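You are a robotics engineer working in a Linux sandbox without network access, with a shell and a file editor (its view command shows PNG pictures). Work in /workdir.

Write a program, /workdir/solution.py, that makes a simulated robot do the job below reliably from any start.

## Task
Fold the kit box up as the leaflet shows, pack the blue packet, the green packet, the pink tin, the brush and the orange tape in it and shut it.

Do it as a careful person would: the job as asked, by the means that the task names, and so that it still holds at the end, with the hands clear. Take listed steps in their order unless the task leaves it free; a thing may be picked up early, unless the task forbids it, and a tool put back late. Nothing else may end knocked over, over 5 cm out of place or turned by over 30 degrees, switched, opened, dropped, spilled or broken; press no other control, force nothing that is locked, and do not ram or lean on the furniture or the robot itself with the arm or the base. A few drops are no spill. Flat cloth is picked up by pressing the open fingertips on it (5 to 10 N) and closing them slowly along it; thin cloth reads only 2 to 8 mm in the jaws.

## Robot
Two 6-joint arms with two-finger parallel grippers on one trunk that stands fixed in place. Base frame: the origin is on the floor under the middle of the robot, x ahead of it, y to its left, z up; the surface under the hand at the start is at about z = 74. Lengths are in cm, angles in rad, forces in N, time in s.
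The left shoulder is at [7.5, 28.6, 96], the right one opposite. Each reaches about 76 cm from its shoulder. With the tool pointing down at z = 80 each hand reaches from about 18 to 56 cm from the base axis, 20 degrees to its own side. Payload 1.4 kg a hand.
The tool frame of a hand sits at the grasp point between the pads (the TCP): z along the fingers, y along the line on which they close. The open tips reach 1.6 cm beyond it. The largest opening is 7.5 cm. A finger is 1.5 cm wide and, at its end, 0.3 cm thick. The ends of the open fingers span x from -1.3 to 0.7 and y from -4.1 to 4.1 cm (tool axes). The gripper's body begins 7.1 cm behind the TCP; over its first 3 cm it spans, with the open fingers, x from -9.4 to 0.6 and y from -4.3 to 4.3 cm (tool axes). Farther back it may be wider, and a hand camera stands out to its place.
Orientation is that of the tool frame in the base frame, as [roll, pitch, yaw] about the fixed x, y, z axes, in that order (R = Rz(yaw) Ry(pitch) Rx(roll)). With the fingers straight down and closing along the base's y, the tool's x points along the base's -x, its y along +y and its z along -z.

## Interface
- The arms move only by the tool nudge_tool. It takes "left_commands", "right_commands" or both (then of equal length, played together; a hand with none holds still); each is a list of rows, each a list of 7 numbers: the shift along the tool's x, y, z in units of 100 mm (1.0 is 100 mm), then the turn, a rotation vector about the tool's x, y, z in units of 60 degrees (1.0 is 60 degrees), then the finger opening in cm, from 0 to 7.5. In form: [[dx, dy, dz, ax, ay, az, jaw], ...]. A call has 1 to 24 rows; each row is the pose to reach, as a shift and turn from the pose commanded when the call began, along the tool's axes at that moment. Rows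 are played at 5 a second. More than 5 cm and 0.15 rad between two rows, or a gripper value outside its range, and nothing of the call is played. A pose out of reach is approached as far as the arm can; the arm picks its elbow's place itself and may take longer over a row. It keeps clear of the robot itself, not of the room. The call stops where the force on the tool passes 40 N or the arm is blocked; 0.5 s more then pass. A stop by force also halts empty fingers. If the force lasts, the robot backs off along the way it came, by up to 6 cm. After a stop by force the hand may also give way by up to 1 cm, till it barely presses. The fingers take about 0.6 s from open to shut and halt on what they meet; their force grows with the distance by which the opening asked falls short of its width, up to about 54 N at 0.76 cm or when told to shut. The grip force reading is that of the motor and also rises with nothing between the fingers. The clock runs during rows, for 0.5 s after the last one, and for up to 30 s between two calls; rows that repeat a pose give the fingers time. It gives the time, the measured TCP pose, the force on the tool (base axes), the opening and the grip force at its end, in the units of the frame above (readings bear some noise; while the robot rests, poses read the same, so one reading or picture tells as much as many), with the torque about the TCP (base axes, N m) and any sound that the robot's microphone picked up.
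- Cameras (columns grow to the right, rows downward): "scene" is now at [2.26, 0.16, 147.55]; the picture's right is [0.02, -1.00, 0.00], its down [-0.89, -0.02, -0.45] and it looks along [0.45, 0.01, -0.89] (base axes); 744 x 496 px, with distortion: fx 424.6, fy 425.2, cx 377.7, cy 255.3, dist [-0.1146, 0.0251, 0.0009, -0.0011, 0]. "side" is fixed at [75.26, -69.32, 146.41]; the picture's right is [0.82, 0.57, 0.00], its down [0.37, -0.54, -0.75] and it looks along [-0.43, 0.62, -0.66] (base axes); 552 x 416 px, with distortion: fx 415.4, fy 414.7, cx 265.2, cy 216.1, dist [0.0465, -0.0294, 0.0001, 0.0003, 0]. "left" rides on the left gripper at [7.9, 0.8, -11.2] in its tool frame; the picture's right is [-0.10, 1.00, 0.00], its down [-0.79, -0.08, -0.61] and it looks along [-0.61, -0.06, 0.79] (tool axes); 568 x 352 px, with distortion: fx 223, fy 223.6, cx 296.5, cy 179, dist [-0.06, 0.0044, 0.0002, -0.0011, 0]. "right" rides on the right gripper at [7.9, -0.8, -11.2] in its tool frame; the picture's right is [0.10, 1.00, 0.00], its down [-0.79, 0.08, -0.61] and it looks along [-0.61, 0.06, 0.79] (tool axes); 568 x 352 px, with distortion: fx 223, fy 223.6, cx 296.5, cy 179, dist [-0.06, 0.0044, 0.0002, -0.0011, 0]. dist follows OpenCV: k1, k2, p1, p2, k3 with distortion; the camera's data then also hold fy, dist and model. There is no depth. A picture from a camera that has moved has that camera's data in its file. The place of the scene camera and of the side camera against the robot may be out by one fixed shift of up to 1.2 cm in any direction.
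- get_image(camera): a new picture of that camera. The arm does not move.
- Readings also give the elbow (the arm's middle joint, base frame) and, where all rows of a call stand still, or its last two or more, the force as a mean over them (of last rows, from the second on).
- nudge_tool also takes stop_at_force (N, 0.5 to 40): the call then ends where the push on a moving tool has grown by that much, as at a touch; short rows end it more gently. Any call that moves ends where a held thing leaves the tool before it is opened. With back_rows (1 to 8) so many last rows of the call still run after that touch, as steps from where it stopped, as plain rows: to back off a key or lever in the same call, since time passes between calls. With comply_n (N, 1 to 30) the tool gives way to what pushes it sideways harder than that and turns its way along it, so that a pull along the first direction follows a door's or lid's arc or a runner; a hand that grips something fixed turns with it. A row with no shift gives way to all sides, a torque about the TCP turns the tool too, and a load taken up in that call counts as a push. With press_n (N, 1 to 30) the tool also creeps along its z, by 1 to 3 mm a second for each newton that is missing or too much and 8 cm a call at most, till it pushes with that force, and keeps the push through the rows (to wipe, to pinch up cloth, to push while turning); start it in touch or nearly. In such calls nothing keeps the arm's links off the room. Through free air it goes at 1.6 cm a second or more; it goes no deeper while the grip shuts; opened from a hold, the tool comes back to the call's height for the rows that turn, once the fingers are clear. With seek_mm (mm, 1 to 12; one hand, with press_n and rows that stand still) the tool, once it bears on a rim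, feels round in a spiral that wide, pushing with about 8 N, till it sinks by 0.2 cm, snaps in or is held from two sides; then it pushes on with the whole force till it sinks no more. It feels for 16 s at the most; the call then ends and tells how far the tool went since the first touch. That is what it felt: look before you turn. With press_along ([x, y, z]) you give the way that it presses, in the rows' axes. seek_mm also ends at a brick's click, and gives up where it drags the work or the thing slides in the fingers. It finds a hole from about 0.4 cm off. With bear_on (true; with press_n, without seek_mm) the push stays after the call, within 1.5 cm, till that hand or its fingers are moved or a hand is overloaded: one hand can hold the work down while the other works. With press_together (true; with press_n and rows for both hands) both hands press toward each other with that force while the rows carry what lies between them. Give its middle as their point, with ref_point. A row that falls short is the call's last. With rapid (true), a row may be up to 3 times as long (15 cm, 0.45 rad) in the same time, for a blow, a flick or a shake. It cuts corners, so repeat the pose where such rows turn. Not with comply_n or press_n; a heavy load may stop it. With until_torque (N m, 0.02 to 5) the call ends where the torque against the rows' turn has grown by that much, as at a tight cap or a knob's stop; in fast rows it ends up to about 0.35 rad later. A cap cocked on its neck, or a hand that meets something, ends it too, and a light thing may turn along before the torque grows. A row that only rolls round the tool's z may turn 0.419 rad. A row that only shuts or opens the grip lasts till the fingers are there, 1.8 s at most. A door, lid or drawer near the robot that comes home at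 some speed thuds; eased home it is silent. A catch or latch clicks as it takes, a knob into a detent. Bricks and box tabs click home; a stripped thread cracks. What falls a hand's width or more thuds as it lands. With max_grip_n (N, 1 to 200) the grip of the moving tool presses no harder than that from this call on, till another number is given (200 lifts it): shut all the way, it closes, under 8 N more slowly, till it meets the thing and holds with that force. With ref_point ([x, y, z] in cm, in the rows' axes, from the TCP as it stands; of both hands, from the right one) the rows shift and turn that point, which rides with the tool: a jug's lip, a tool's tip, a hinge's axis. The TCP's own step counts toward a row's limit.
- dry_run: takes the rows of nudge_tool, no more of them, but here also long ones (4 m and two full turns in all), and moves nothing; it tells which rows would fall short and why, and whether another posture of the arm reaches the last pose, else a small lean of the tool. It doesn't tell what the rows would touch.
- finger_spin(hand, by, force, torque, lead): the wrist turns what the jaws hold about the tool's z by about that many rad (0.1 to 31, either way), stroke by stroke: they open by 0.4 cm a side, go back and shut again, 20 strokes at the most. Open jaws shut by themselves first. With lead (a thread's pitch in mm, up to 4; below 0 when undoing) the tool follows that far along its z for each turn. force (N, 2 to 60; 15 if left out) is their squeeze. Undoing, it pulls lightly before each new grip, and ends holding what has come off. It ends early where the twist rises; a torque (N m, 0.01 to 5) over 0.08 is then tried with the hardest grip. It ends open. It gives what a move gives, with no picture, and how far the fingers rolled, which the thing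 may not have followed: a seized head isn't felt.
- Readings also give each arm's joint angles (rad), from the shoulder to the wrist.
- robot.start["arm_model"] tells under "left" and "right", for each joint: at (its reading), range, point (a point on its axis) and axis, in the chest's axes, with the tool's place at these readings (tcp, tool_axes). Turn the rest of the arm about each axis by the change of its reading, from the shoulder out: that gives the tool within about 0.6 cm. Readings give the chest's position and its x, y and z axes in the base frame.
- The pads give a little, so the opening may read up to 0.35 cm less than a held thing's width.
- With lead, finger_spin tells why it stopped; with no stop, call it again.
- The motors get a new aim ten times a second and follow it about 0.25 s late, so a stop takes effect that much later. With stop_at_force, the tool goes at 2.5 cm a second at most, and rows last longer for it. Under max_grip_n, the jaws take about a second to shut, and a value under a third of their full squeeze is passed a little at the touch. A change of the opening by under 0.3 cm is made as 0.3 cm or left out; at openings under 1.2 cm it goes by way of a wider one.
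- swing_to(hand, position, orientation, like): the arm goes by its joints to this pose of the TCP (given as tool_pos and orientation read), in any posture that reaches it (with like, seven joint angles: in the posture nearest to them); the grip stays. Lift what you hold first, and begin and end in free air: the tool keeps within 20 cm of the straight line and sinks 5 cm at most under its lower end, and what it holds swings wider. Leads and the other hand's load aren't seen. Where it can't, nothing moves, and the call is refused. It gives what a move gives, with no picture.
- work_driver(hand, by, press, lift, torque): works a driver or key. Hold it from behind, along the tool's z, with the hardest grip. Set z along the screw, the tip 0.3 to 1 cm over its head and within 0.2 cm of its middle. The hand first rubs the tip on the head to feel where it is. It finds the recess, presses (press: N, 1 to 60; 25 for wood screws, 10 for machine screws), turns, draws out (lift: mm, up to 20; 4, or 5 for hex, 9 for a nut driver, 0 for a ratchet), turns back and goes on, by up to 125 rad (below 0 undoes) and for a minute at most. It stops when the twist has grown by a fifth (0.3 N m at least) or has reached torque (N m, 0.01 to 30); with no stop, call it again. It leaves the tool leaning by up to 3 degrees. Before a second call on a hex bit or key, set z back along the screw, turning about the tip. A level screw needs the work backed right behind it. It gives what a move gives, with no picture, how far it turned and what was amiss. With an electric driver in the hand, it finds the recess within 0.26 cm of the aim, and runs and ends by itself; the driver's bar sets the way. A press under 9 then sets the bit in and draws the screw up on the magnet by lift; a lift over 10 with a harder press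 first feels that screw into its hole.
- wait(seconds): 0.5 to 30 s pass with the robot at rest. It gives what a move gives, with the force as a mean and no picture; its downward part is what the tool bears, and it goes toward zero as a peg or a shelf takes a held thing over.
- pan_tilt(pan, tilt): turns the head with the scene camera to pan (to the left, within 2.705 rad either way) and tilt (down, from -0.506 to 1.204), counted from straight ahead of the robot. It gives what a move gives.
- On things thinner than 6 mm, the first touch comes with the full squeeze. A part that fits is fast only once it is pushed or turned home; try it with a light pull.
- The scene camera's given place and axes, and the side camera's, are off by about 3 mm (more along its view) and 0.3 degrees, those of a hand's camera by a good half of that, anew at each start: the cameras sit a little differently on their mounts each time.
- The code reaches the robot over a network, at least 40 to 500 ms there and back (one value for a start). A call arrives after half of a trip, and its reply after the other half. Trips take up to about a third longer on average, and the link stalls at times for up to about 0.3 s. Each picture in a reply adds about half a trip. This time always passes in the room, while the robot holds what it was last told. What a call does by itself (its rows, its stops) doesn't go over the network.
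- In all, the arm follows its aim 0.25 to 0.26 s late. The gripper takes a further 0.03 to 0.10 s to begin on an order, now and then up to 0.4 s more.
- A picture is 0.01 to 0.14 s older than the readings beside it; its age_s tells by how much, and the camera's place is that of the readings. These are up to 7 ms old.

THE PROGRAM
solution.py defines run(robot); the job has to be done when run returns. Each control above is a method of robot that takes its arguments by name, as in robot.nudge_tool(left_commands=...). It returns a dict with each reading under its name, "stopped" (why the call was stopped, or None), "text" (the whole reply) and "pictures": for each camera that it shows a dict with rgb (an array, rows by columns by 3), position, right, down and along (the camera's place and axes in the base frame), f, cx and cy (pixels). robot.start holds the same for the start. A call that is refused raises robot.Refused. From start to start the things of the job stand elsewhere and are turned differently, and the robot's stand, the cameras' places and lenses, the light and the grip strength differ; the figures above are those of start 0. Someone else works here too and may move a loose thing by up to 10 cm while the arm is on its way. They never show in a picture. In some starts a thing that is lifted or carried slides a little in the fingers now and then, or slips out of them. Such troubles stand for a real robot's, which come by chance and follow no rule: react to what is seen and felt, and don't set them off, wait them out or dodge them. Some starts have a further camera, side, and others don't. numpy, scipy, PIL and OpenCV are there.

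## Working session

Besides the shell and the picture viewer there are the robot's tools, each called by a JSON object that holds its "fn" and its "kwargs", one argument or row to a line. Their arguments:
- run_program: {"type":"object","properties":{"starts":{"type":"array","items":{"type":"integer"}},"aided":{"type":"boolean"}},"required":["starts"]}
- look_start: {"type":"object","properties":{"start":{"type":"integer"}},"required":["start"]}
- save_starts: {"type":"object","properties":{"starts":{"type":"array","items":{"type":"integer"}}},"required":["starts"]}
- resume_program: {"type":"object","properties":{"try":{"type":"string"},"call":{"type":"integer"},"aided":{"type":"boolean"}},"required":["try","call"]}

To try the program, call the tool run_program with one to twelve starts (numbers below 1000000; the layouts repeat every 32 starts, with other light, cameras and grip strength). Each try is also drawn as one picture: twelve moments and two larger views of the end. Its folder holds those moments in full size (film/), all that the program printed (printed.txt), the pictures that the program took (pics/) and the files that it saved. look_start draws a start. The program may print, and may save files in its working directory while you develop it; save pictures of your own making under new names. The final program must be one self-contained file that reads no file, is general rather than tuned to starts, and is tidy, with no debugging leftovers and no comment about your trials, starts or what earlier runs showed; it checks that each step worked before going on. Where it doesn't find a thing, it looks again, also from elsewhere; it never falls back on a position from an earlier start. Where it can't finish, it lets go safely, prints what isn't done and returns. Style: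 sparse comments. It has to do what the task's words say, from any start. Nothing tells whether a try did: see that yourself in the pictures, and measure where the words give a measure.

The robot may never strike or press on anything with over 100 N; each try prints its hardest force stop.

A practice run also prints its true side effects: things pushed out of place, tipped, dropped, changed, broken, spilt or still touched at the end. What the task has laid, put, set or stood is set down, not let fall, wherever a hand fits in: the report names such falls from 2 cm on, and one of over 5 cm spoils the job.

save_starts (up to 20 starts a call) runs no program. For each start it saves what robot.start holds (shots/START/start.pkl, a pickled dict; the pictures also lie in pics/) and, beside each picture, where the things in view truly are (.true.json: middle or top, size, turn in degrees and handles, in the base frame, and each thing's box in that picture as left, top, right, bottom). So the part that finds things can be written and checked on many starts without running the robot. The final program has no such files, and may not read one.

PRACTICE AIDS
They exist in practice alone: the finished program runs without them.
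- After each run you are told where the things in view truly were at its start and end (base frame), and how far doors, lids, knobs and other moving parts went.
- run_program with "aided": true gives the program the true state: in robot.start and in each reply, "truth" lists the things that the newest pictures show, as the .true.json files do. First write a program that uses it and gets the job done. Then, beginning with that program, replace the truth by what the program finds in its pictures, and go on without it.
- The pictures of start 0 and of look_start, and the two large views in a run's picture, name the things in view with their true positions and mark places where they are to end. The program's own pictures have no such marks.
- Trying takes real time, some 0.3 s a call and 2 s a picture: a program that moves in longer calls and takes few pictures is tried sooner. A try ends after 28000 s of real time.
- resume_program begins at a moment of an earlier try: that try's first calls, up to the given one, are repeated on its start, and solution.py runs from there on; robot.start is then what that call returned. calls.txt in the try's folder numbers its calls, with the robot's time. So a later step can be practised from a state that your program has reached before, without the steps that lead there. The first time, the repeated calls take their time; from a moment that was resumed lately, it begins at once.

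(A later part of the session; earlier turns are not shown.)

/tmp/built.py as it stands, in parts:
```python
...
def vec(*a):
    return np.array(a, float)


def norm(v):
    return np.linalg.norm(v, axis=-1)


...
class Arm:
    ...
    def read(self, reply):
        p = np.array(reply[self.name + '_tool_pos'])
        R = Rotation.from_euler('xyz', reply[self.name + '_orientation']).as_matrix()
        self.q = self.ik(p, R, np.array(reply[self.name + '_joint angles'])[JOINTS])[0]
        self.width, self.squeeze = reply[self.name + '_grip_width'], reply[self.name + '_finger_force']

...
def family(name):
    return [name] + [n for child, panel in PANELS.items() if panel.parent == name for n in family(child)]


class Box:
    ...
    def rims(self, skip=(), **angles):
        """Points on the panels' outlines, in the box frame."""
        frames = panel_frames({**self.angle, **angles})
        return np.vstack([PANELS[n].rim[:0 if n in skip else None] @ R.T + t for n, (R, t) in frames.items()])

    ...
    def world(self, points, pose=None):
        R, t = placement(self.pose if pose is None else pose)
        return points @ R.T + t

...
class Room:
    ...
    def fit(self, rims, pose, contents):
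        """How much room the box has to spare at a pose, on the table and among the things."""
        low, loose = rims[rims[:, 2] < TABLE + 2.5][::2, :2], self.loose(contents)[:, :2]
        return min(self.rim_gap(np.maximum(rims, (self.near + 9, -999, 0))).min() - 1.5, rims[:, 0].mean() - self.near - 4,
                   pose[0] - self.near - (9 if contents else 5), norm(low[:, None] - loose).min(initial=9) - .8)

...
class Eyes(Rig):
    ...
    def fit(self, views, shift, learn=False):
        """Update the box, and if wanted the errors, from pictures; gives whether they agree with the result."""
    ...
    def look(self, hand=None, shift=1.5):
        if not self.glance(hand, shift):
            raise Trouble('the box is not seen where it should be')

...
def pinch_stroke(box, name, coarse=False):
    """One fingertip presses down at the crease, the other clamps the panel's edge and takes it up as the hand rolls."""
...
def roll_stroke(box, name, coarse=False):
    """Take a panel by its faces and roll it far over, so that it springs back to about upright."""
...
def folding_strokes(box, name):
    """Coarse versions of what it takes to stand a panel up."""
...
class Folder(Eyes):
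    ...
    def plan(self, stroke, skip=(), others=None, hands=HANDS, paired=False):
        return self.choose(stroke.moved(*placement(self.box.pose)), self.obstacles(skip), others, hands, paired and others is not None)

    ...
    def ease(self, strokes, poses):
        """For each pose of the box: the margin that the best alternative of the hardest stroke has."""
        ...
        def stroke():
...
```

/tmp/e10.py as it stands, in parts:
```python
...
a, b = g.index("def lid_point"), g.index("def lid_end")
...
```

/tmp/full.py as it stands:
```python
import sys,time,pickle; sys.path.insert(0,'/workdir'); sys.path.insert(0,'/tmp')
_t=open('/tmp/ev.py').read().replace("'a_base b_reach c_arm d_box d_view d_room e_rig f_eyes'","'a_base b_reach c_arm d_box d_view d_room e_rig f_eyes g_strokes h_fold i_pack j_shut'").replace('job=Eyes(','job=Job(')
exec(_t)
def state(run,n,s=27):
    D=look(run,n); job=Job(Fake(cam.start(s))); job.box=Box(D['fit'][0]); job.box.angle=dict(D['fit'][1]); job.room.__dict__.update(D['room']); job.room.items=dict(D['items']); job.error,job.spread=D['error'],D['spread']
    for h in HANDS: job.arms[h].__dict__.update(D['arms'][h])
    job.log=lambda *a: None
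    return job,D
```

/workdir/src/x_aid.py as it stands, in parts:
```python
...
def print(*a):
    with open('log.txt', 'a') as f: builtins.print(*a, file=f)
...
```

```bash
cd /workdir; ls runs | tail -3; cut -c1-200 runs/071_start10/log.txt
```

```text
070_start30
070_start4
071_start10
resumed /workdir/ck/070_start10_ears.pkl
    348  f/t/i 0 1 34 edge [-18.9   3. ] outer [ -1.5 -17.8   6.9] inner [-15.5   8.7] z [ 1.   6.2 -7.8] w 3.03 sq 0 F [ 0.1 -0.  -0. ] box [0.1 0. ]
    349  f/t/i -0 -0 31 edge [-19.1   2.6] outer [ -1.5 -17.8   1.4] inner [-15.4   3.3] z [ 1.   6.2 -7.8] w 3.03 sq 0 F [ 0.2 -0.2 -0. ] box [0.1 0. ]
    350  f/t/i -0 -0 31 edge [-19.1   2.6] outer [ -1.3 -16.5   1.3] inner [-14.2   3.2] z [ 1.1  6.2 -7.8] w 3.03 sq 0 F [-0.3 -0.  -0.2] box [0.1 0. ]
    351  f/t/i -0 -0 31 edge [-19.1   2.6] outer [ -1.4 -16.6   1.4] inner [-15.7   2.2] z [ 1.1  6.2 -7.8] w 1.22 sq 0 F [-0.2  0.3 -0.3] box [0.1 0. ]
    352 grip f/t/i -0 -0 31 edge [-19.1   2.6] outer [ -1.4 -16.1   1.8] inner [-16.1   1.8] z [ 1.   6.2 -7.8] w 0.00 sq 44 F [ 0.   0.4 -0.4] box [0.1 0. ]
    353  f/t/i -0 -0 31 edge [-19.1   2.6] outer [ -1.4 -16.2   3.4] inner [-16.2   3.4] z [ 1.   5.9 -8. ] w 0.00 sq 45 F [-0.1  0.3 -0.5] box [0.1 0. ]
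rolling the front wall over: the panel is not between the fingers
362 698s review None | [40. -2.  5.]   inn 31/30 s+ 86/87 fe+ 88~86 be+ 83/83 s- 85/83 fe- 89/89 be- 88/89
    370  f/t/i -0 -0 31 edge [-19.1   2.6] outer [  2.4 -20.1   4.5] inner [-17.1   6.2] z [ 4.1  4.5 -7.9] w 3.50 sq 0 F [ 0.1  0.5 -0.6] box [-0.  -0.1]
    371  f/t/i -0 -0 31 edge [-19.1   2.6] outer [  2.3 -20.1   0.7] inner [-17.1   2.4] z [ 4.1  4.6 -7.9] w 3.50 sq 0 F [ 0.   0.2 -0.2] box [-0.  -0.1]
    372  f/t/i -0 0 31 edge [-19.1   2.7] outer [  2.5 -18.9   0.6] inner [-15.9   2.4] z [ 4.1  4.5 -7.9] w 3.50 sq 0 F [-0.6  0.   0.7] box [-0.  -0.1]
    373  f/t/i 0 1 35 edge [-18.9   3.1] outer [  2.5 -18.8   0.8] inner [-17.2   1.7] z [ 4.1  4.6 -7.9] w 1.80 sq 0 F [-0.4 -0.1  0.1] box [-0.  -0.1]
    374 grip f/t/i -0 3 53 edge [-17.6   4.3] outer [  2.6 -17.2   1.9] inner [-17.1   2. ] z [ 4.1  5.  -7.6] w 0.20 sq 60 F [ 1.2 -0.1 -4.8] box [-0.  -0.1]
    375  f/t/i 3 3 48 edge [-17.7   4.5] outer [  2.5 -16.6   5.6] inner [-16.5   5.7] z [ 4.1  4.4 -8. ] w 0.20 sq 60 F [-0.6 -0.3 -0.4] box [-0.1 -0. ]
    376  f/t/i 14 10 62 edge [-15.1   6.6] outer [  2.5 -13.7   8.9] inner [-13.5   8.9] z [ 4.1 -1.  -9.1] w 0.20 sq 59 F [-0.8  4.2 -1. ] box [-0.1  0.1]
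    377  f/t/i 90 2 31 edge [-6.3 10. ] outer [ 2.2 -7.1  8.5] inner [-7.   8.4] z [ 4.  -5.4 -7.4] w 0.20 sq 60 F [-0.7  3.7 -0.5] box [-0.1 -0.1]
    378  f/t/i 43 1 32 edge [-14.5   8.9] outer [  2.4 -14.    8.3] inner [-13.8   8.3] z [ 4.1  1.6 -9. ] w 0.20 sq 60 F [-0.8  0.2  1.4] box [-0.2 -0.1]
    379  f/t/i 44 1 32 edge [-14.5   8.9] outer [  2.5 -14.8   8.1] inner [-11.9   8.7] z [ 4.1  1.9 -8.9] w 2.99 sq 0 F [-0.8 -0.1  1.1] box [-0.2 -0.1]
    380  f/t/i 44 1 32 edge [-14.4   8.9] outer [  2.2 -15.2  10.8] inner [-12.3  11.4] z [ 4.   1.9 -9. ] w 2.99 sq 0 F [ 0.4 -0.  -0.1] box [-0.2 -0.1]
382 731s raise r m2.9 | [39. -2.  5.]   fro 35/44 inn 47/33
    386  f/t/i 44 1 32 edge [-14.4   8.9] outer [ -0.2 -21.1   9.8] inner [-16.5  12.3] z [-0.   4.7 -8.8] w 5.20 sq 0 F [-0.2  0.1  0.2] box [0.  0.1]
    387  f/t/i 44 1 32 edge [-14.4   8.9] outer [ -0.3 -21.    4.7] inner [-16.5   7.2] z [-0.   4.7 -8.8] w 5.20 sq 0 F [-0.3 -0.3  0.9] box [0.  0.1]
    388  f/t/i 49 1 33 edge [-13.6   9.4] outer [ -0.3 -18.9   5.2] inner [-14.3   7.6] z [-0.   4.7 -8.8] w 5.20 sq 0 F [-0.2 -1.   1.8] box [0.  0.1]
    389  f/t/i 62 1 35 edge [-11.1  10.1] outer [ -0.2 -16.7   6.1] inner [-12.    8.4] z [-0.1  4.5 -8.9] w 5.20 sq 0 F [-0.2 -0.5  2.5] box [0.  0.1]
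    390  f/t/i 73 2 38 edge [-8.7 10.2] outer [ -0.2 -14.5   6.5] inner [-9.8  8.8] z [-0.   4.3 -9. ] w 5.20 sq 0 F [-0.2  0.   1.5] box [0.  0.1]
    391  f/t/i 85 4 43 edge [-6.4  9.6] outer [ -0.1 -12.4   6.2] inner [-7.7  8.3] z [-0.   4.  -9.2] w 5.20 sq 0 F [-0.1  0.3  0.9] box [0.  0.1]
    392  f/t/i 82 4 44 edge [-6.7  9.6] outer [ -0.1 -12.7   6.2] inner [-8.   8.3] z [-0.1  4.  -9.2] w 5.20 sq 0 F [-0.   0.4  0.6] box [0.  0.1]
    393  f/t/i 90 7 53 edge [-4.7  8.3] outer [ -0.1 -10.9   5.4] inner [-6.1  7.3] z [-0.   3.7 -9.3] w 5.20 sq 0 F [-0.1  0.6 -1.1] box [0.  0.1]
    394  f/t/i 90 12 80 edge [-4.   5.7] outer [ -0.1 -10.3   3.9] inner [-5.6  5.3] z [-0.   2.9 -9.6] w 4.90 sq 1 F [-0.1 -1.  -3.8] box [0.  0.1]
    395  f/t/i 90 12 113 edge [-5.  3.] outer [ -0.2 -11.    2.3] inner [-6.2  3.4] z [-0.   2.3 -9.7] w 4.90 sq 1 F [-0.1 -1.  -5.7] box [0.  0.1]
    396  f/t/i 90 13 119 edge [-5.3  2.6] outer [ -0.2 -10.    1.8] inner [-5.8  2.6] z [-0.   1.9 -9.8] w 4.25 sq 1 F [ 0.1 -1.  -6. ] box [0.  0.1]
    397  f/t/i 90 17 122 edge [-5.7  2.2] outer [-0.3 -9.4  1.7] inner [-6.1  2.1] z [-0.   1.3 -9.9] w 3.30 sq 2 F [ 0.4 -0.  -6.2] box [0.  0.1]
    398 stopped in row 5 (right hand): the held thing left the tool; the commanded pose is now the measured one
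rolling the front wall over: the right arm stopped in row 5 (right hand): the held thing left the tool; the commanded pose is now the measured one
    399  f/t/i 90 31 125 edge [-6.8  1.3] outer [-0.4 -9.3  1.6] inner [-7.2  1.7] z [ -0.1   0.5 -10. ] w 2.14 sq 7 F [ 0.1 -0.   0.5] box [0.  0.1]
    400 grip f/t/i 62 13 73 edge [-7.5  7.9] outer [ -0.4 -11.7   1.5] inner [-4.9  1.9] z [ -0.1   0.5 -10. ] w 6.77 sq 0 F [ 0.2  0.1 -0.4] box [0.  0.1]
    401  f/t/i 52 13 73 edge [-8.9  8.1] outer [ -0.4 -12.1   5.8] inner [-5.4  6.1] z [ -0.2   0.5 -10. ] w 6.73 sq 0 F [0.1 0.3 0.3] box [0.  0.1]
    402  f/t/i 52 13 73 edge [-8.9  8.1] outer [ -0.3 -12.1  11.8] inner [-5.3 12.1] z [ -0.2   0.5 -10. ] w 6.73 sq 0 F [ 0.   0.4 -0.3] box [0.  0.1]
    404  f/t/i 52 13 73 edge [-8.9  8.1] outer [-0.6 17.5  0.2] inner [17.5  0.2] z [-0.2 -2.4 -9.7] w 0.00 sq 46 F [0.  0.1 0.2] box [0.  0.1]
    405 grip f/t/i 51 13 73 edge [-9.   8.1] outer [ 0.5 15.9  0.7] inner [18.   0.2] z [-0.  -2.7 -9.6] w 2.48 sq 0 F [-0.6  0.7 -1.3] box [-0.1  0.4]
    406  f/t/i 51 13 73 edge [-9.   8.1] outer [ 0.1 17.4  4.8] inner [19.5  4.3] z [-0.2 -2.4 -9.7] w 2.52 sq 0 F [0.4 0.3 0.3] box [-0.1  0.5]
    407  f/t/i 51 13 73 edge [-9.   8.1] outer [ 0.  17.5 10.7] inner [19.6 10.2] z [-0.2 -2.4 -9.7] w 2.52 sq 0 F [0.3 0.4 0.7] box [-0.1  0.5]
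411 780s review None | [39. -2.  5.]   fro 39/51 inn 97/86
    415  f/t/i 51 13 73 edge [-9.   8.1] outer [0.2 5.2 7.3] inner [5.2 7.3] z [ 2.6 -2.7 -9.3] w 0.00 sq 46 F [-0.4  0.8  0.9] box [-0.1 -0.2]
    416  f/t/i 51 13 73 edge [-9.   8.1] outer [-0.3  5.4  1. ] inner [5.4 1. ] z [ 2.5 -2.6 -9.3] w 0.00 sq 46 F [-0.3  1.3  2.7] box [-0.1 -0.2]
    417  f/t/i 51 13 73 edge [-9.   8.1] outer [-0.5  5.7  0.3] inner [5.7 0.3] z [ 2.4 -2.5 -9.4] w 0.00 sq 45 F [  0.2   0.1 -15.5] box [-0.1 -0.2]
    421  f/t/i 51 13 72 edge [-9.   8.1] outer [ -0.1 -16.4  11. ] inner [-11.8  13.5] z [-1.1  4.7 -8.8] w 5.24 sq 0 F [-0.   0.3 -0.4] box [-0.  0.]
    422  f/t/i 51 13 72 edge [-9.   8.1] outer [ -0.  -16.4   6. ] inner [-11.8   8.5] z [-1.   4.7 -8.8] w 5.24 sq 0 F [-0.2  0.1  0.1] box [-0.  0.]
    423  f/t/i 51 13 73 edge [-9.   8.1] outer [ -0.2 -14.7   4.6] inner [-10.1   7.1] z [-1.1  4.7 -8.8] w 5.24 sq 0 F [ 0.3 -0.8  1.2] box [-0.  0.]
    424  f/t/i 52 13 73 edge [-8.9  8. ] outer [ -0.3 -13.4   5.3] inner [-8.7  7.7] z [-1.2  4.5 -8.8] w 5.24 sq 0 F [ 0.7 -0.6  1.3] box [-0.  0.]
    425  f/t/i 52 13 73 edge [-8.9  8. ] outer [ -0.2 -12.2   5.6] inner [-7.5  7.9] z [-1.2  4.3 -8.9] w 5.24 sq 0 F [ 0.7 -0.5  1.1] box [-0.  0.]
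    426  f/t/i 52 14 73 edge [-8.8  8. ] outer [ -0.5 -11.5   5.5] inner [-6.7  7.6] z [-1.2  4.  -9.1] w 5.24 sq 0 F [0.7 0.2 0.7] box [-0.  0.]
    427  f/t/i 52 14 73 edge [-8.9  8. ] outer [ -0.4 -12.1   5.5] inner [-7.3  7.6] z [-1.2  4.  -9.1] w 5.24 sq 0 F [0.5 0.5 0.6] box [-0.  0.]
    428  f/t/i 54 14 78 edge [-8.3  7.6] outer [ -0.4 -11.2   5.4] inner [-6.3  7.3] z [-1.2  3.6 -9.2] w 5.24 sq 0 F [ 0.6  0.8 -0.7] box [-0.  0.]
    429  f/t/i 55 15 81 edge [-8.   7.4] outer [ -0.4 -11.    5.4] inner [-6.1  7.2] z [-1.1  3.6 -9.3] w 5.24 sq 0 F [ 0.5  1.1 -1. ] box [-0.  0.]
    430  f/t/i 35 19 100 edge [-9.3  5.7] outer [ -0.5 -12.2   3.9] inner [-7.6  4.8] z [-1.1  2.  -9.7] w 4.66 sq 1 F [ 0.4  2.7 -2.9] box [-0.  0.]
    431  f/t/i 5 20 115 edge [-11.   4.] outer [ -0.5 -13.5   1.5] inner [-8.8  2.1] z [-1.2  1.2 -9.9] w 4.69 sq 2 F [-0.1  3.4 -3.4] box [-0.  0.]
    432  f/t/i -0 22 123 edge [-10.8   3.2] outer [ -0.6 -13.4   0.9] inner [-9.1  1.1] z [-1.2  0.6 -9.9] w 4.32 sq 2 F [-0.   4.8 -3.3] box [-0.  0.]
    433  f/t/i -0 25 136 edge [-10.2   2.1] outer [ -0.7 -12.5   0.7] inner [-9.1  0.7] z [-1.2  0.  -9.9] w 3.33 sq 2 F [ 0.3  5.  -2.1] box [-0.  0.]
    434  f/t/i 8 24 147 edge [-9.8  1.4] outer [ -0.5 -10.5   0.8] inner [-8.2  0.8] z [-1.2  0.  -9.9] w 2.28 sq 1 F [ 0.5  2.6 -1.6] box [-0.  0.]
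    435  f/t/i 15 13 83 edge [-12.9   6.4] outer [-0.3 -8.9  1.2] inner [-8.9  1.2] z [-1.1 -0.1 -9.9] w 0.00 sq 46 F [ 0.5 -0.   1.5] box [-0.  0.]
435 822s tuck r m4.7 -0.1 [-0.3 -8.9  1.2] 0.0 45.7 | [39. -2.  5.]   fro 42/15 inn 92/96 fe- 88/86
    436  f/t/i 15 13 83 edge [-12.9   6.4] outer [-0.5 -8.9  0.9] inner [-8.9  0.9] z [-1.1 -0.1 -9.9] w 0.00 sq 47 F [ 0.4 -0.1  2. ] box [-0.  0.]
    437 grip f/t/i 15 13 83 edge [-12.9   6.4] outer [-0.4 -9.8  1. ] inner [-8.1  0.9] z [-1.1 -0.1 -9.9] w 1.70 sq 0 F [ 0.3 -0.2  2.1] box [-0.  0.]
    438  f/t/i 15 13 83 edge [-12.9   6.4] outer [-0.1 -9.6  3.2] inner [-7.9  3.1] z [-1.1 -0.1 -9.9] w 1.70 sq 0 F [0.2 0.  0.6] box [-0.  0.]
    439 grip f/t/i 15 13 83 edge [-12.9   6.4] outer [-0.1 -8.8  3.2] inner [-8.8  3.2] z [-1.1 -0.1 -9.9] w 0.00 sq 34 F [0.3 0.1 0.3] box [-0.  0.]
    440  f/t/i 6 13 83 edge [-13.8   5.7] outer [-0.4 -9.3 -0.1] inner [-9.3 -0.1] z [-1.1 -0.3 -9.9] w 0.00 sq 35 F [  1.    0.1 -10.7] box [-0.  0.]
440 830s stroke r m4.7 9 0.0 [-0.4 -9.3 -0.1] [  1.    0.2 -10.7] | [39. -2.  5.]   fro 42/6
    442 grip f/t/i 11 13 83 edge [-13.3   6.1] outer [-0.9 -9.4 -0.2] inner [-7.7 -0.2] z [-1.2  0.2 -9.9] w 1.70 sq 0 F [ 0.9 -1.3  0.7] box [-0.  0.]
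    443  f/t/i 14 13 83 edge [-13.1   6.3] outer [-0.1 -9.4  3.4] inner [-7.7  3.4] z [-1.   0.1 -9.9] w 1.70 sq 0 F [ 0.3 -0.6  1.2] box [-0.  0.]
    444 grip f/t/i 14 13 83 edge [-13.1   6.3] outer [-0.1 -8.6  3.6] inner [-8.6  3.6] z [-1.   0.1 -9.9] w 0.00 sq 12 F [ 0.2 -0.4 -0.5] box [-0.  0.]
    445  f/t/i 0 13 83 edge [-14.4   5.2] outer [-0.4 -9.3 -0.2] inner [-9.3 -0.2] z [-1.1 -0.4 -9.9] w 0.00 sq 12 F [  1.1  -0.1 -15.5] box [-0.  0.]
445 841s stroke r m4.7 12 0.0 [-0.4 -9.3 -0.2] [  1.1  -0.  -15.5] | [39. -2.  5.]   fro 42/0 fe+ 85/83
    447 grip f/t/i 11 13 83 edge [-13.3   6.1] outer [-0.9 -9.4 -0.2] inner [-7.7 -0.2] z [-1.3  0.2 -9.9] w 1.70 sq 0 F [ 0.8 -1.1 -2.1] box [-0.  0.]
    448  f/t/i 13 13 83 edge [-13.1   6.2] outer [ 0.  -9.3  3.2] inner [-7.6  3.2] z [-1.1  0.1 -9.9] w 1.70 sq 0 F [ 0.  -0.5 -1.4] box [-0.  0.]
    449 grip f/t/i 13 13 83 edge [-13.1   6.2] outer [-0.1 -8.5  3.3] inner [-8.5  3.3] z [-1.1  0.1 -9.9] w 0.00 sq 34 F [ 0.  -0.5 -1.6] box [-0.  0.]
    450  f/t/i 1 13 83 edge [-14.3   5.3] outer [-0.4 -9.1 -0.2] inner [-9.1 -0.2] z [-1.1 -0.2 -9.9] w 0.00 sq 34 F [ 0.8 -0.2 -7.7] box [-0.  0.]
450 852s stroke r m4.7 7 0.0 [-0.4 -9.1 -0.2] [ 0.8 -0.1 -7.7] | [39. -2.  5.]   
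    452 grip f/t/i 5 13 83 edge [-14.    5.6] outer [-0.6 -9.7 -0.4] inner [-8.  -0.4] z [-1.1 -0.  -9.9] w 1.70 sq 0 F [ 0.4 -0.3 -0. ] box [-0.  0.]
    453  f/t/i 13 13 83 edge [-13.1   6.2] outer [ 0.1 -9.4  3.6] inner [-7.7  3.6] z [ -1.    0.1 -10. ] w 1.70 sq 0 F [ 0.1 -0.3 -0.4] box [-0.  0.]
    454 grip f/t/i 13 13 83 edge [-13.1   6.2] outer [ 0.  -8.5  3.6] inner [-8.5  3.6] z [ -1.   0. -10.] w 0.00 sq 10 F [ 0.2 -0.4 -0.1] box [-0.  0.]
    455  f/t/i 10 13 83 edge [-13.4   6. ] outer [-0.1 -9.1 -0.4] inner [-9.1 -0.4] z [-1.  -0.2 -9.9] w 0.00 sq 10 F [  0.9  -0.2 -19.9] box [-0.  0.]
455 862s stroke r m4.7 15 0.0 [-0.1 -9.1 -0.4] [  0.9  -0.1 -19.9] | [39. -2.  5.]   fro 42/10 fe+ 85/73
    457 grip f/t/i 7 13 83 edge [-13.7   5.8] outer [-0.3 -9.4 -0.2] inner [-7.6 -0.2] z [-1.1  0.1 -9.9] w 1.80 sq 0 F [ 0.5 -0.9  0.1] box [-0.  0.]
    458  f/t/i 13 13 83 edge [-13.1   6.2] outer [-0.2 -9.4  8.5] inner [-7.6  8.5] z [-1.1  0.1 -9.9] w 1.80 sq 0 F [ 0.3 -0.6 -0.2] box [-0.  0.]
460 869s tucked r m4.7 False False | [39. -2.  5.]   fro 18/13 fe+ 95/69
^^^^^^^^^^^^^^^^^^^^^^^^^^^^^^^^^^^^^^^^^^^^^^^^^^^^^^^^^^^^^^^^^^^^^^^^^^^^^
  File "solution.py", line 1662, in persist
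    step()
    ~~~~^^
  File "solution.py", line 1801, in step
    return self.tuck()
           ~~~~~~~~~^^
  File "solution.py", line 2231, in tuck
    raise KeyError
KeyError
```

```bash
cd /workdir; cat runs/070_start*/forces.txt | wc -l; grep -h -B1 "stopped" runs/070_start*/forces.txt runs/069_start*/forces.txt 2>/dev/null | cut -c1-210; cat > /tmp/a.py <<'E'
import re,glob,numpy as np
rows=[]
for f in glob.glob('/workdir/runs/070_start*/forces.txt'):
    for l in open(f):
        v=[np.array(x.split(),float) for x in re.findall(r'\[([^\]]*)\]',l)]
        rows.append((np.linalg.norm(v[1]),np.linalg.norm(v[0]),np.linalg.norm(v[2]),f[-20:-11],l.strip()[:190]))
rows.sort(reverse=True)
for r in rows[:14]: print('%.0f %.0f %.0f'%r[:3],r[3],r[4])
a=np.array([r[:3] for r in rows]); print(np.percentile(a[:,0]-a[:,2],[5,50,95,100]))
E
python3 /tmp/a.py
```

```text
211
39 26 38 0_start10 457 r plan [  0.    0.  -26.5] read [-1.2  0.  39.2] felt [  1.8   1.4 -37.9] q [0.5 0.8 1.5 0.8 1.6 0.4] tip [ 39.1 -10.7  77.8] z [-0. -0. -1.] w 0.7
39 22 37 0_start12 532 r plan [  0.   0. -22.] read [-0.4 -0.1 38.5] felt [  1.2   0.4 -36.6] q [ 0.4  0.7  1.6  0.8  1.6 -0. ] tip [ 39.4 -15.1  78.4] z [ 0. -0. -1.] w 0.0
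34 18 32 0_start12 527 r plan [  0.    0.  -17.5] read [-1.5  0.  34. ] felt [  1.1  -0.1 -32. ] q [ 0.4  0.7  1.6  0.8  1.6 -0. ] tip [ 39.2 -14.6  78.4] z [-0.  0. -1.] w 0.0
34 22 34 0_start10 447 r plan [  0.   0. -22.] read [-1.2  0.3 33.7] felt [  1.    1.3 -33.5] q [0.5 0.8 1.5 0.9 1.6 0.4] tip [ 39.1 -10.8  77.8] z [-0. -0. -1.] w 1.0
31 14 29 0_start12 537 r plan [  0.    0.  -14.5] read [-0.6 -0.8 31.3] felt [  1.    0.3 -29.1] q [ 0.4  0.7  1.6  0.8  1.6 -0. ] tip [ 39.3 -15.   78.4] z [-0. -0. -1.] w 0.1
31 18 29 0_start10 442 r plan [  0.    0.  -17.5] read [-1.5 -0.1 31.2] felt [  1.4   1.6 -29.2] q [0.5 0.8 1.5 0.9 1.6 0.4] tip [ 39.3 -10.8  77.9] z [-0. -0. -1.] w 1.2
31 20 28 0_start30 222 r plan [  2.    0.3 -20. ] read [-5.8 -1.5 30.3] felt [  4.7  -0.3 -28.1] q [ 1.   0.9  1.4  0.9  1.6 -0.7] tip [31.7  1.8 76.7] z [-0. -0. -1.] w 0.0
31 20 29 0_start30 230 r plan [  2.    0.3 -20. ] read [-5.6 -1.8 30. ] felt [  4.   -0.9 -28.8] q [ 1.   0.9  1.4  0.9  1.6 -0.7] tip [31.9  1.7 76.7] z [-0. -0. -1.] w 0.0
30 20 29 0_start16 159 r plan [  1.8   0.9 -20. ] read [-5.6 -1.3 29.7] felt [  4.    0.2 -28.8] q [ 0.6  0.7  1.8  0.7  1.5 -1.4] tip [ 38.6 -10.9  76.2] z [-0. -0. -1.] w 0.0
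30 20 28 0_start10 202 r plan [  2.    0.3 -20. ] read [-5.2 -2.6 29.2] felt [  4.    1.5 -27.2] q [ 0.9  0.7  1.6  0.8  1.6 -0.8] tip [31.4 -1.8 76.1] z [-0. -0. -1.] w 0.0
30 14 26 0_start10 452 r plan [  0.    0.  -14.5] read [-1.2 -0.9 29.7] felt [  1.8   1.5 -25.9] q [0.5 0.7 1.5 0.8 1.6 0.4] tip [ 39.3 -10.6  78.2] z [-0. -0. -1.] w 0.9
29 18 25 0_start16 385 r plan [  0.    0.  -17.5] read [-0.3 -0.9 28.5] felt [  0.6   0.5 -25.4] q [0.4 0.9 1.4 0.9 1.5 0.4] tip [ 43.3 -11.8  77.6] z [-0.  0. -1.] w 1.6
28 20 26 0_start12 198 l plan [  2.   -0.2 -20. ] read [-3.1  2.8 27.7] felt [  1.4  -1.7 -26. ] q [ 0.8  0.5  2.2  0.3  1.2 -0.8] tip [28.9  3.8 75.5] z [-0.  -0.4 -0.9] w 0.0
28 16 21 0_start12 160 l plan [  0.   0. -16.] read [-3.4  3.1 27.5] felt [  0.8  -2.2 -21.2] q [0.7 0.5 2.4 0.  1.5 1.7] tip [29.6  2.6 74.4] z [ 0.2 -0.3 -0.9] w 0.0
[-0.97762742  1.95890199  5.52984774  8.46395691]
```

```bash
cd /workdir; grep -h -A0 "force on the tool" runs/069_start*/log.txt runs/069_start*/printed.txt runs/070_start*/log.txt 2>/dev/null | grep "^ " | cut -c1-110; sed -n '343,350p' runs/070_start16/calls.txt | cut -c1-400; awk '$1>=340 && $1<=350' runs/070_start16/forces.txt; ls runs/069_start10 | head -5; grep -B3 "force on the tool" runs/069_start*/printed.txt | cut -c1-200 | head -40
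```

```text
    117 stopped in row 4 (right hand): the force on the tool passed its limit at 40 N (the readings are from a
    108 stopped in row 3 (left hand): the force on the tool passed its limit at 40 N (the readings are from af
    106 stopped in row 2 (left hand): the force on the tool passed its limit at 40 N (the readings are from af
    542 stopped in row 9 (right hand): the force on the tool passed its limit at 41 N (the readings are from a
    57 stopped in row 4 (right hand): the force on the tool passed its limit at 40 N (the readings are from af
    347 stopped in row 3 (right hand): the force on the tool passed its limit at 40 N (the readings are from a
    432 stopped in row 8 (right hand): the force on the tool passed its limit at 40 N (the readings are from a
    173 stopped in row 5 (left hand): the force on the tool passed its limit at 40 N (the readings are from af
    257 stopped in row 3 (left hand): the force on the tool passed its limit at 40 N (the readings are from af
343 668.5 s get_image
344 668.8 s get_image
345 671.4 s nudge_tool
346 673.6 s nudge_tool
347 674.9 s nudge_tool
348 676.0 s nudge_tool
349 677.5 s nudge_tool
350 679.8 s nudge_tool
346 r plan [  0.   0. -20.] read [-2.1  2.9 23.4] felt [  0.6  -1.6 -19.8] q [0.2 0.7 1.8 0.5 1.5 0.2] tip [ 41.5 -20.9  74.2] z [ 0.1  0.  -1. ] w 6.5 
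calls.txt
film
film.png
log.txt
look0005.pkl
```

```bash
cd /workdir; cat src/d_room.py
```

```text
# ---------------------------------------------------------------- the table and what is on it

# length, width, height of the coloured part, tone
ITEMS = {'blue packet': (8., 4.5, 1.8, (-.3, .45)), 'green packet': (6.5, 4., 1.8, (-.26, -1.)), 'pink tin': (4.6, 4.6, .5, (.6, .3)),
         'brush': (8., 3., 1.8, (.12, -.2)), 'orange tape': (5., 5., 1.8, (.52, -.6))}
CELL, LEVEL = .25, TABLE + .9
CHART = np.stack(np.meshgrid(np.arange(10, 112, CELL), np.arange(-76, 76, CELL), 0., indexing='ij'), -1)[:, :, 0]
SHEET, SLOPE = (42.5, 31.5), 75 * DEG                    # the leaflet on its stand


def disc(radius):
    return cv2.getStructuringElement(cv2.MORPH_ELLIPSE, (2 * int(radius / CELL) + 1,) * 2)


def opened(chart, radius):
    return cv2.morphologyEx(np.float32(chart), cv2.MORPH_OPEN, disc(radius))


def closed(chart, radius):
    return cv2.morphologyEx(np.float32(chart), cv2.MORPH_CLOSE, disc(radius))


def on_sheet(across, up):
    return along(across, EY) + along(up, vec(np.cos(SLOPE), 0, np.sin(SLOPE)))


def placed(points, poses):
    return points @ np.swapaxes(spin(EZ, poses[..., 2]), -1, -2) + (poses * vec(1, 1, 0) + TABLE * EZ)[..., None, :]


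def charted(view, points):
    """The cells of the chart, as pixels, in front of which a view shows the points."""
    shadow = view.C + along((view.C[2] - LEVEL) / np.maximum(view.C[2] - points[..., 2], 1), points - view.C)
    return (shadow - CHART[0, 0])[..., 1::-1] / CELL


def girth(name, grow=0.):
    """Points round an item's foot."""
    length, width = ITEMS[name][:2]
    round_ = along(np.cos(np.arange(24) * np.pi / 12), EX) + along(np.sin(np.arange(24) * np.pi / 12), EY)
    return (round_ if length == width else round_ / abs(round_).max(1)[:, None]) * (vec(length, width, 0) / 2 + grow)


class Room:
    """The table's edges, the leaflet's pose and those of the items, as last seen."""

    def __init__(self):
        self.near, self.far, self.right, self.left = -99., 199., -199., 199.
        self.leaflet, self.items, self.handled = None, {}, set()
        self.bare = np.zeros(CHART.shape[:2], np.uint8)

    def survey(self, view, random):
        self.bare |= opened(view.likeness(CHART + TABLE * EZ, 1) > .3, 1.) > 0
        count, labels, stats = cv2.connectedComponentsWithStats(self.bare)[:3]
        top = CHART[(stats[:, 4] > 1500)[labels] & (labels > 0)]
        if len(top) < 8000:
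            return False
        (self.near, self.right, _), (self.far, self.left, _) = np.percentile(top, (.05, 99.95), axis=0)

        w, (across, up) = SHEET[0] / 2, grid(np.linspace(-1, 1, 15), (.4, 1.2, 3, 7, 12, 18))
        edge, rise = grid((-1, 1), np.arange(1, 14))
        paper = np.vstack([on_sheet(across * (w - .5), up), on_sheet(edge * (w - 1.3), rise)])
        around = np.vstack([on_sheet(across * w, 0) - along(up / 4 + .3, EX), on_sheet(edge * (w + .7), rise)])

        def score(poses):
            seen = view.likeness(placed(paper, poses), 1)
            beside = view.likeness(placed(around, poses), 1)
            return beside.clip(-.3).sum(1) - np.maximum(seen, 3 * seen).sum(1) - 999 * (poses[:, 0] > self.far - 10)

        crowd = random.uniform((self.near + 20, self.right + w, -.4), (self.far - 10, self.left - w, .4), (1500, 3))
        pose, best = search(score, crowd, vec(1.5, 2, .06), random, 9)
        self.best = best
        if best > 150:
            self.leaflet = pose
        return self.leaflet is not None

    def evidence(self, view, box):
        """For each item a chart of what speaks for it (1) and against it (-1)."""
        pixels = view.pixels(CHART + LEVEL * EZ)
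        tone, light, free = pick(view.tone, pixels), pick(view.maps, pixels)[..., 2], pick(np.float32(~view.robot), pixels) > .9

        def behind(shapes):
            mask = np.zeros(light.shape, np.uint8)
            for corners in shapes:
                cv2.fillConvexPoly(mask, cv2.convexHull(np.round(charted(view, corners)).astype(np.int32)), 1)
            return cv2.dilate(mask, disc(.4)) > 0

        R, t = stacked_frames(box.pose, box.angles())
        panels = [panel.corners @ R.T + t for panel, R, t in zip(PANELS.values(), R[0], t[0])]
        free &= ~behind([np.maximum(corners, (0, -999, TABLE + 2.5)) for corners in panels if corners[:, 2].max() > TABLE + 3])
        x, y = CHART[..., 0], CHART[..., 1]
        around = behind([placed(on_sheet(*grid(vec(-.5, .5) * SHEET[0], (0, SHEET[1]))), self.leaflet)])
        around |= (x < self.near - 4) | (x > self.far) | (y < self.right) | (y > self.left)
        tones = np.vstack([[item[3] for item in ITEMS.values()], TONES * vec(1, 1.2, 1)[:, None]])
        off = dict(zip([*ITEMS, 'grey', 'card', 'table'], norm(tone - tones[:, None, None].astype(np.float32))))
        grey, brush = off.pop('grey'), off.pop('brush')
        signs = {name: np.clip((np.min([v for n, v in off.items() if n != name], 0) - off[name]) / .15, -1, 1) for name in off}
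        coloured = np.max([signs[name] for name in ITEMS if name in signs], 0) > 0
        bare = free & (off['table'] < .15)
        dark = np.median(light[bare]) - light if bare.any() else 0 * light
        ground = opened(light, .4)
        sunken = (closed(ground, 1.8) - ground) * ('brush' in self.handled)
        signs = {name: signs[name] * np.clip((grey - .08) / .12, 0, 1) for name in ITEMS if name in signs}
        signs = {name: np.maximum(sign, 2 * closed(sign > .1, 2.2) - 1) for name, sign in signs.items()}
        signs['brush'] = np.where(behind(panels), (sunken - .2) / .1, np.minimum((off['table'] - .19) / .07, (dark - .1) / .1)).clip(-1, 1)
        signs['brush'][(closed(coloured, 1.) > 0) | (x < self.near)] = -1
        return {name: smooth(np.where(around, -1, sign) * free, 1.) for name, sign in signs.items()}

    def spot(self, view, box, random):
        """The poses of the items that a view shows well enough, on the table or on the card."""
        found = {}; self.misfit = {}; self.maps = self.evidence(view, box)
        for name, signs in self.maps.items():
            height = ITEMS[name][2]
            points = np.array([[girth(name, grow) + z * EZ for z in (1.8 - height, 1.8)] for grow in (-1, -.45, .45, .9)])

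            def marks(poses):
                seen = pick(signs, charted(view, placed(points.reshape(-1, 3), poses))).reshape(-1, *points.shape[:-1]).min(2)
                return seen[:, :2].mean((1, 2)), -seen[:, 2:].mean((1, 2))

            peaks, crowd = smooth(signs, 4) - smooth(signs, 12) / 2, []
            for k in range(4):
                i, j = np.unravel_index(peaks.argmax(), peaks.shape)
                crowd.append(CHART[i, j] + random.normal(size=(60, 3)) * vec(.8, .8, 3))
                peaks[max(i - 16, 0):i + 16, max(j - 16, 0):j + 16] = -9
            pose = search(lambda poses: np.average(marks(poses), 0, (3, 2)), np.vstack(crowd), vec(.5, .5, .15), random, 8)[0]
            self.misfit[name] = np.ravel(marks(pose[None])), pose
            inside, outside = marks(pose[None])
            if inside > .12 and outside > .35 and inside + outside > 1.05:
                found[name] = pose
        return found

    def gap(self, balls):
        """The gap between covered arms and the leaflet or the wall beside the table."""
        gaps = self.left + 1 - balls[..., 1]
        if self.leaflet is not None:
            R, t = placement(self.leaflet)
            x, y, z = np.moveaxis((balls - t) @ R, -1, 0)
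            beyond = np.stack([z * np.cos(SLOPE) - x * np.sin(SLOPE), abs(y) - SHEET[0] / 2, z - SHEET[1]], -1)
            gaps = np.minimum(gaps, norm(beyond.clip(0)) + np.minimum(beyond.max(-1), 0))
        return (gaps - RADII).min(-1) - .5

    def footing(self, tip, R, jaw, force):
        """How well the table bears fingertips that press down, or feel their way along it."""
        inside = tip[..., 0] - self.near - 1 - abs(R[..., 0, 1]) * jaw / 2 * (force[..., 2] > -5)
        return np.where((force[..., 2] < -2.5) & (tip[..., 2] < TABLE + 2.5), 2 * inside, 9).min(-1)

    def rim_gap(self, points):
        """How far points are inside the table's edges and in front of the leaflet."""
        R, t = placement(self.leaflet)
        (x, y), (ahead, aside) = points.T[:2], ((points - t) @ R).T[:2]
        return np.minimum.reduce([x - self.near, self.left - y, y - self.right, np.maximum(-ahead, abs(aside) - SHEET[0] / 2)])

    def top(self, name, pose):
        return placed(np.vstack([girth(name), 0 * EZ]) + 1.8 * EZ, pose)

    def loose(self, skip=()):
        return np.vstack([self.top(name, pose) for name, pose in self.items.items() if name not in skip] + [np.zeros((0, 3))])

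    def fit(self, rims, pose, contents):
        """How much room the box has to spare at a pose, on the table and among the things."""
        low, loose = rims[rims[:, 2] < TABLE + 2.5][::2, :2], self.loose(contents)[:, :2]
        return min(self.rim_gap(np.maximum(rims, (self.near + 9, -999, 0))).min() - 1.5, rims[:, 0].mean() - self.near - 4,
                   pose[0] - self.near - (9 if contents else 5), norm(low[:, None] - loose).min(initial=9) - .8)
```

View /workdir/runs/070_start4/film.png

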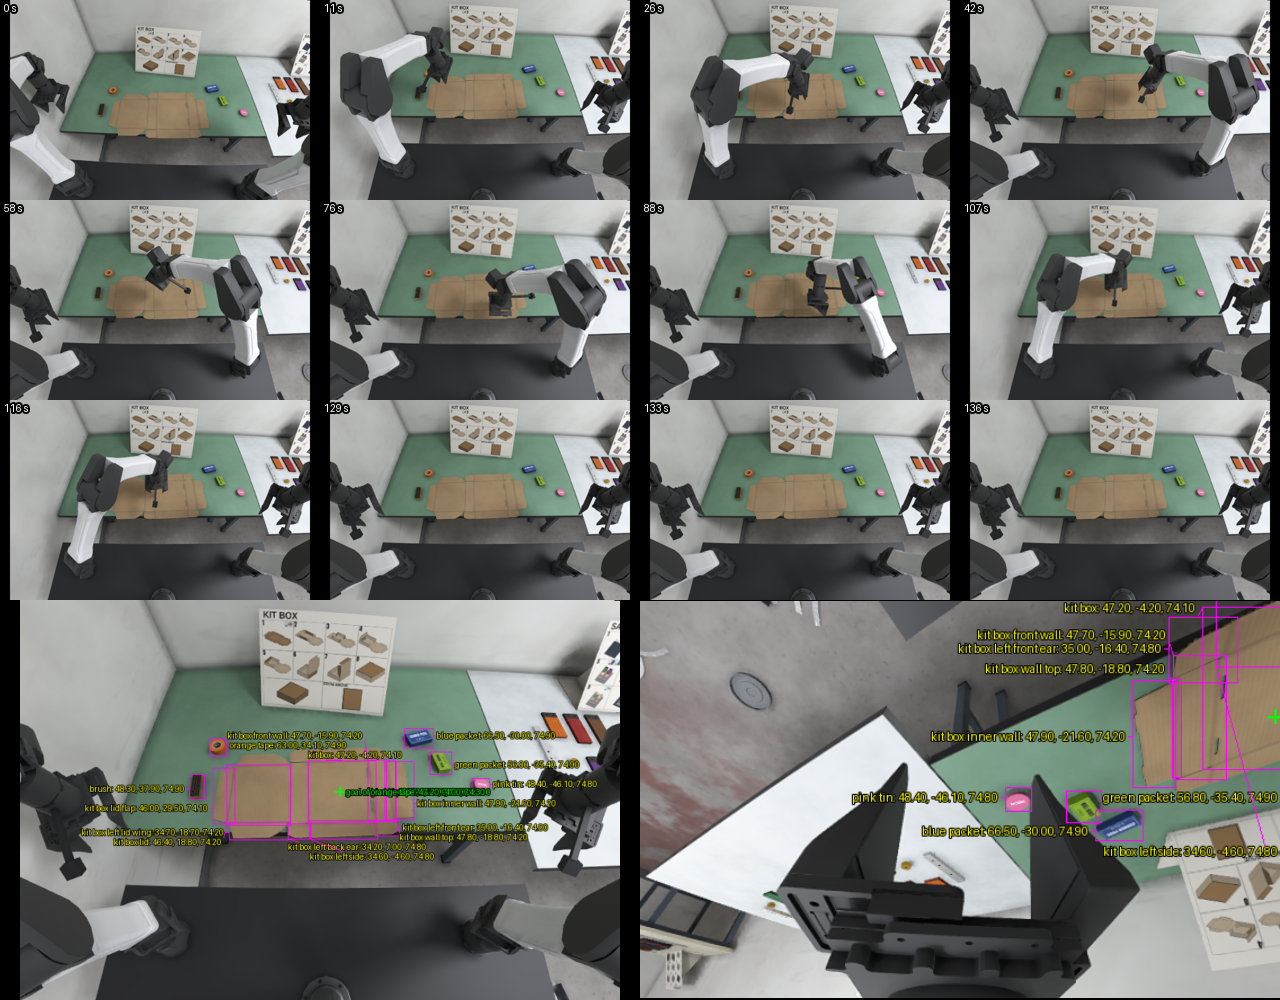

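```bash
cd /workdir; cat > /tmp/a.py <<'E'
exec(open('/tmp/full.py').read())
L=look('070_start4',0); print(sorted(L))
job,D=state('070_start4',81,4); b=job.box
print(b.pose,b.angle['side-'],job.room.near)
S=folding_strokes(b,'side-')
poses=b.pose+np.array([[dx,0,0] for dx in range(-6,9,2)])
for s in S: print(job.ease([s],poses))
for dx in range(-4,9,2):
    b.pose=D['fit'][0]+vec(dx,0,0)
    p=job.plan(pinch_stroke(b,'side-'),family('side-')); r=job.plan(roll_stroke(b,'side-'),family('side-'))
    print(dx,p.hand,p.margins,p.stroke.top,'|',r.hand,r.margins,r.stroke.top,r.stroke.risk, job.room.fit(b.world(b.rims()),b.pose,[]))
E
python3 /tmp/a.py
```

```text
[5, 8, 11, 14, 17, 20, 23, 27, 30, 33, 36, 39, 42, 48, 51, 60, 64, 68, 71, 75, 80, 81, 82, 83, 84, 85, 86, 87, 88, 89]
[47.91 -4.34  0.03] 14.056769313210742 35.0
[-9.   -9.   -5.03 -1.05  1.69  1.69  0.53 -0.22]
[4.15 5.09 4.71 4.56 3.73 1.86 1.5  0.15]
[-5.4  -4.15 -4.25 -4.25 -7.65 -7.15 -8.47 -8.82]
-4 left [-3.25  1.79  5.54 12.03 -9.03  3.35 33.35 12.77 28.96] [26.] | left [-10.42   6.9    4.52   7.12 -14.07  -4.4   28.53  10.74  26.65] [120.] [0.52] 3.412356323455768
-2 left [-0.3   1.17  5.38 11.17 -5.05 13.12 32.   13.39 27.85] [26.] | left [ -6.18   6.94   1.23   7.57 -10.33  -1.61  26.97  13.01  26.83] [120.] [1.03] 3.4761474968166324
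0 right [ 4.47  1.2   6.14 11.32 -1.05 21.31 30.08 10.76 25.42] [26.] | left [-3.67  6.83  1.93  6.6  -6.49  0.39 25.75 13.37 27.1 ] [120.] [1.43] 3.53235254105459
2 right [ 2.88  1.2   5.93 11.32  2.95 25.31 28.1  10.74 24.88] [26.] | left [ 0.11  6.74  3.07  5.27 -2.97  1.02 24.92 13.24 29.98] [120.] [1.64] 3.606733055792648
4 right [ 2.31  1.65  5.68 12.22  6.91 26.04 25.75 11.26 23.33] [26.] | right [ 0.41  6.65  1.59  2.47  1.67  4.8  19.75  9.94 19.49] [120.] [1.03] 2.313192659626476
6 right [ 1.73  1.2   5.71 11.32  9.   28.21 22.48 10.59 24.65] [26.] | right [ 1.14  6.57  2.84  0.13  4.92 14.94 18.35  8.25 19.26] [120.] [2.18] 0.7933630513454919
8 right [ 1.03  0.53  5.48  9.83  9.   27.16 20.36 10.22 22.72] [26.] | left [-0.17  6.57  2.94  0.13  8.31 16.8  21.53  8.74 23.36] [120.] [2.18] -0.2977678837668395
```

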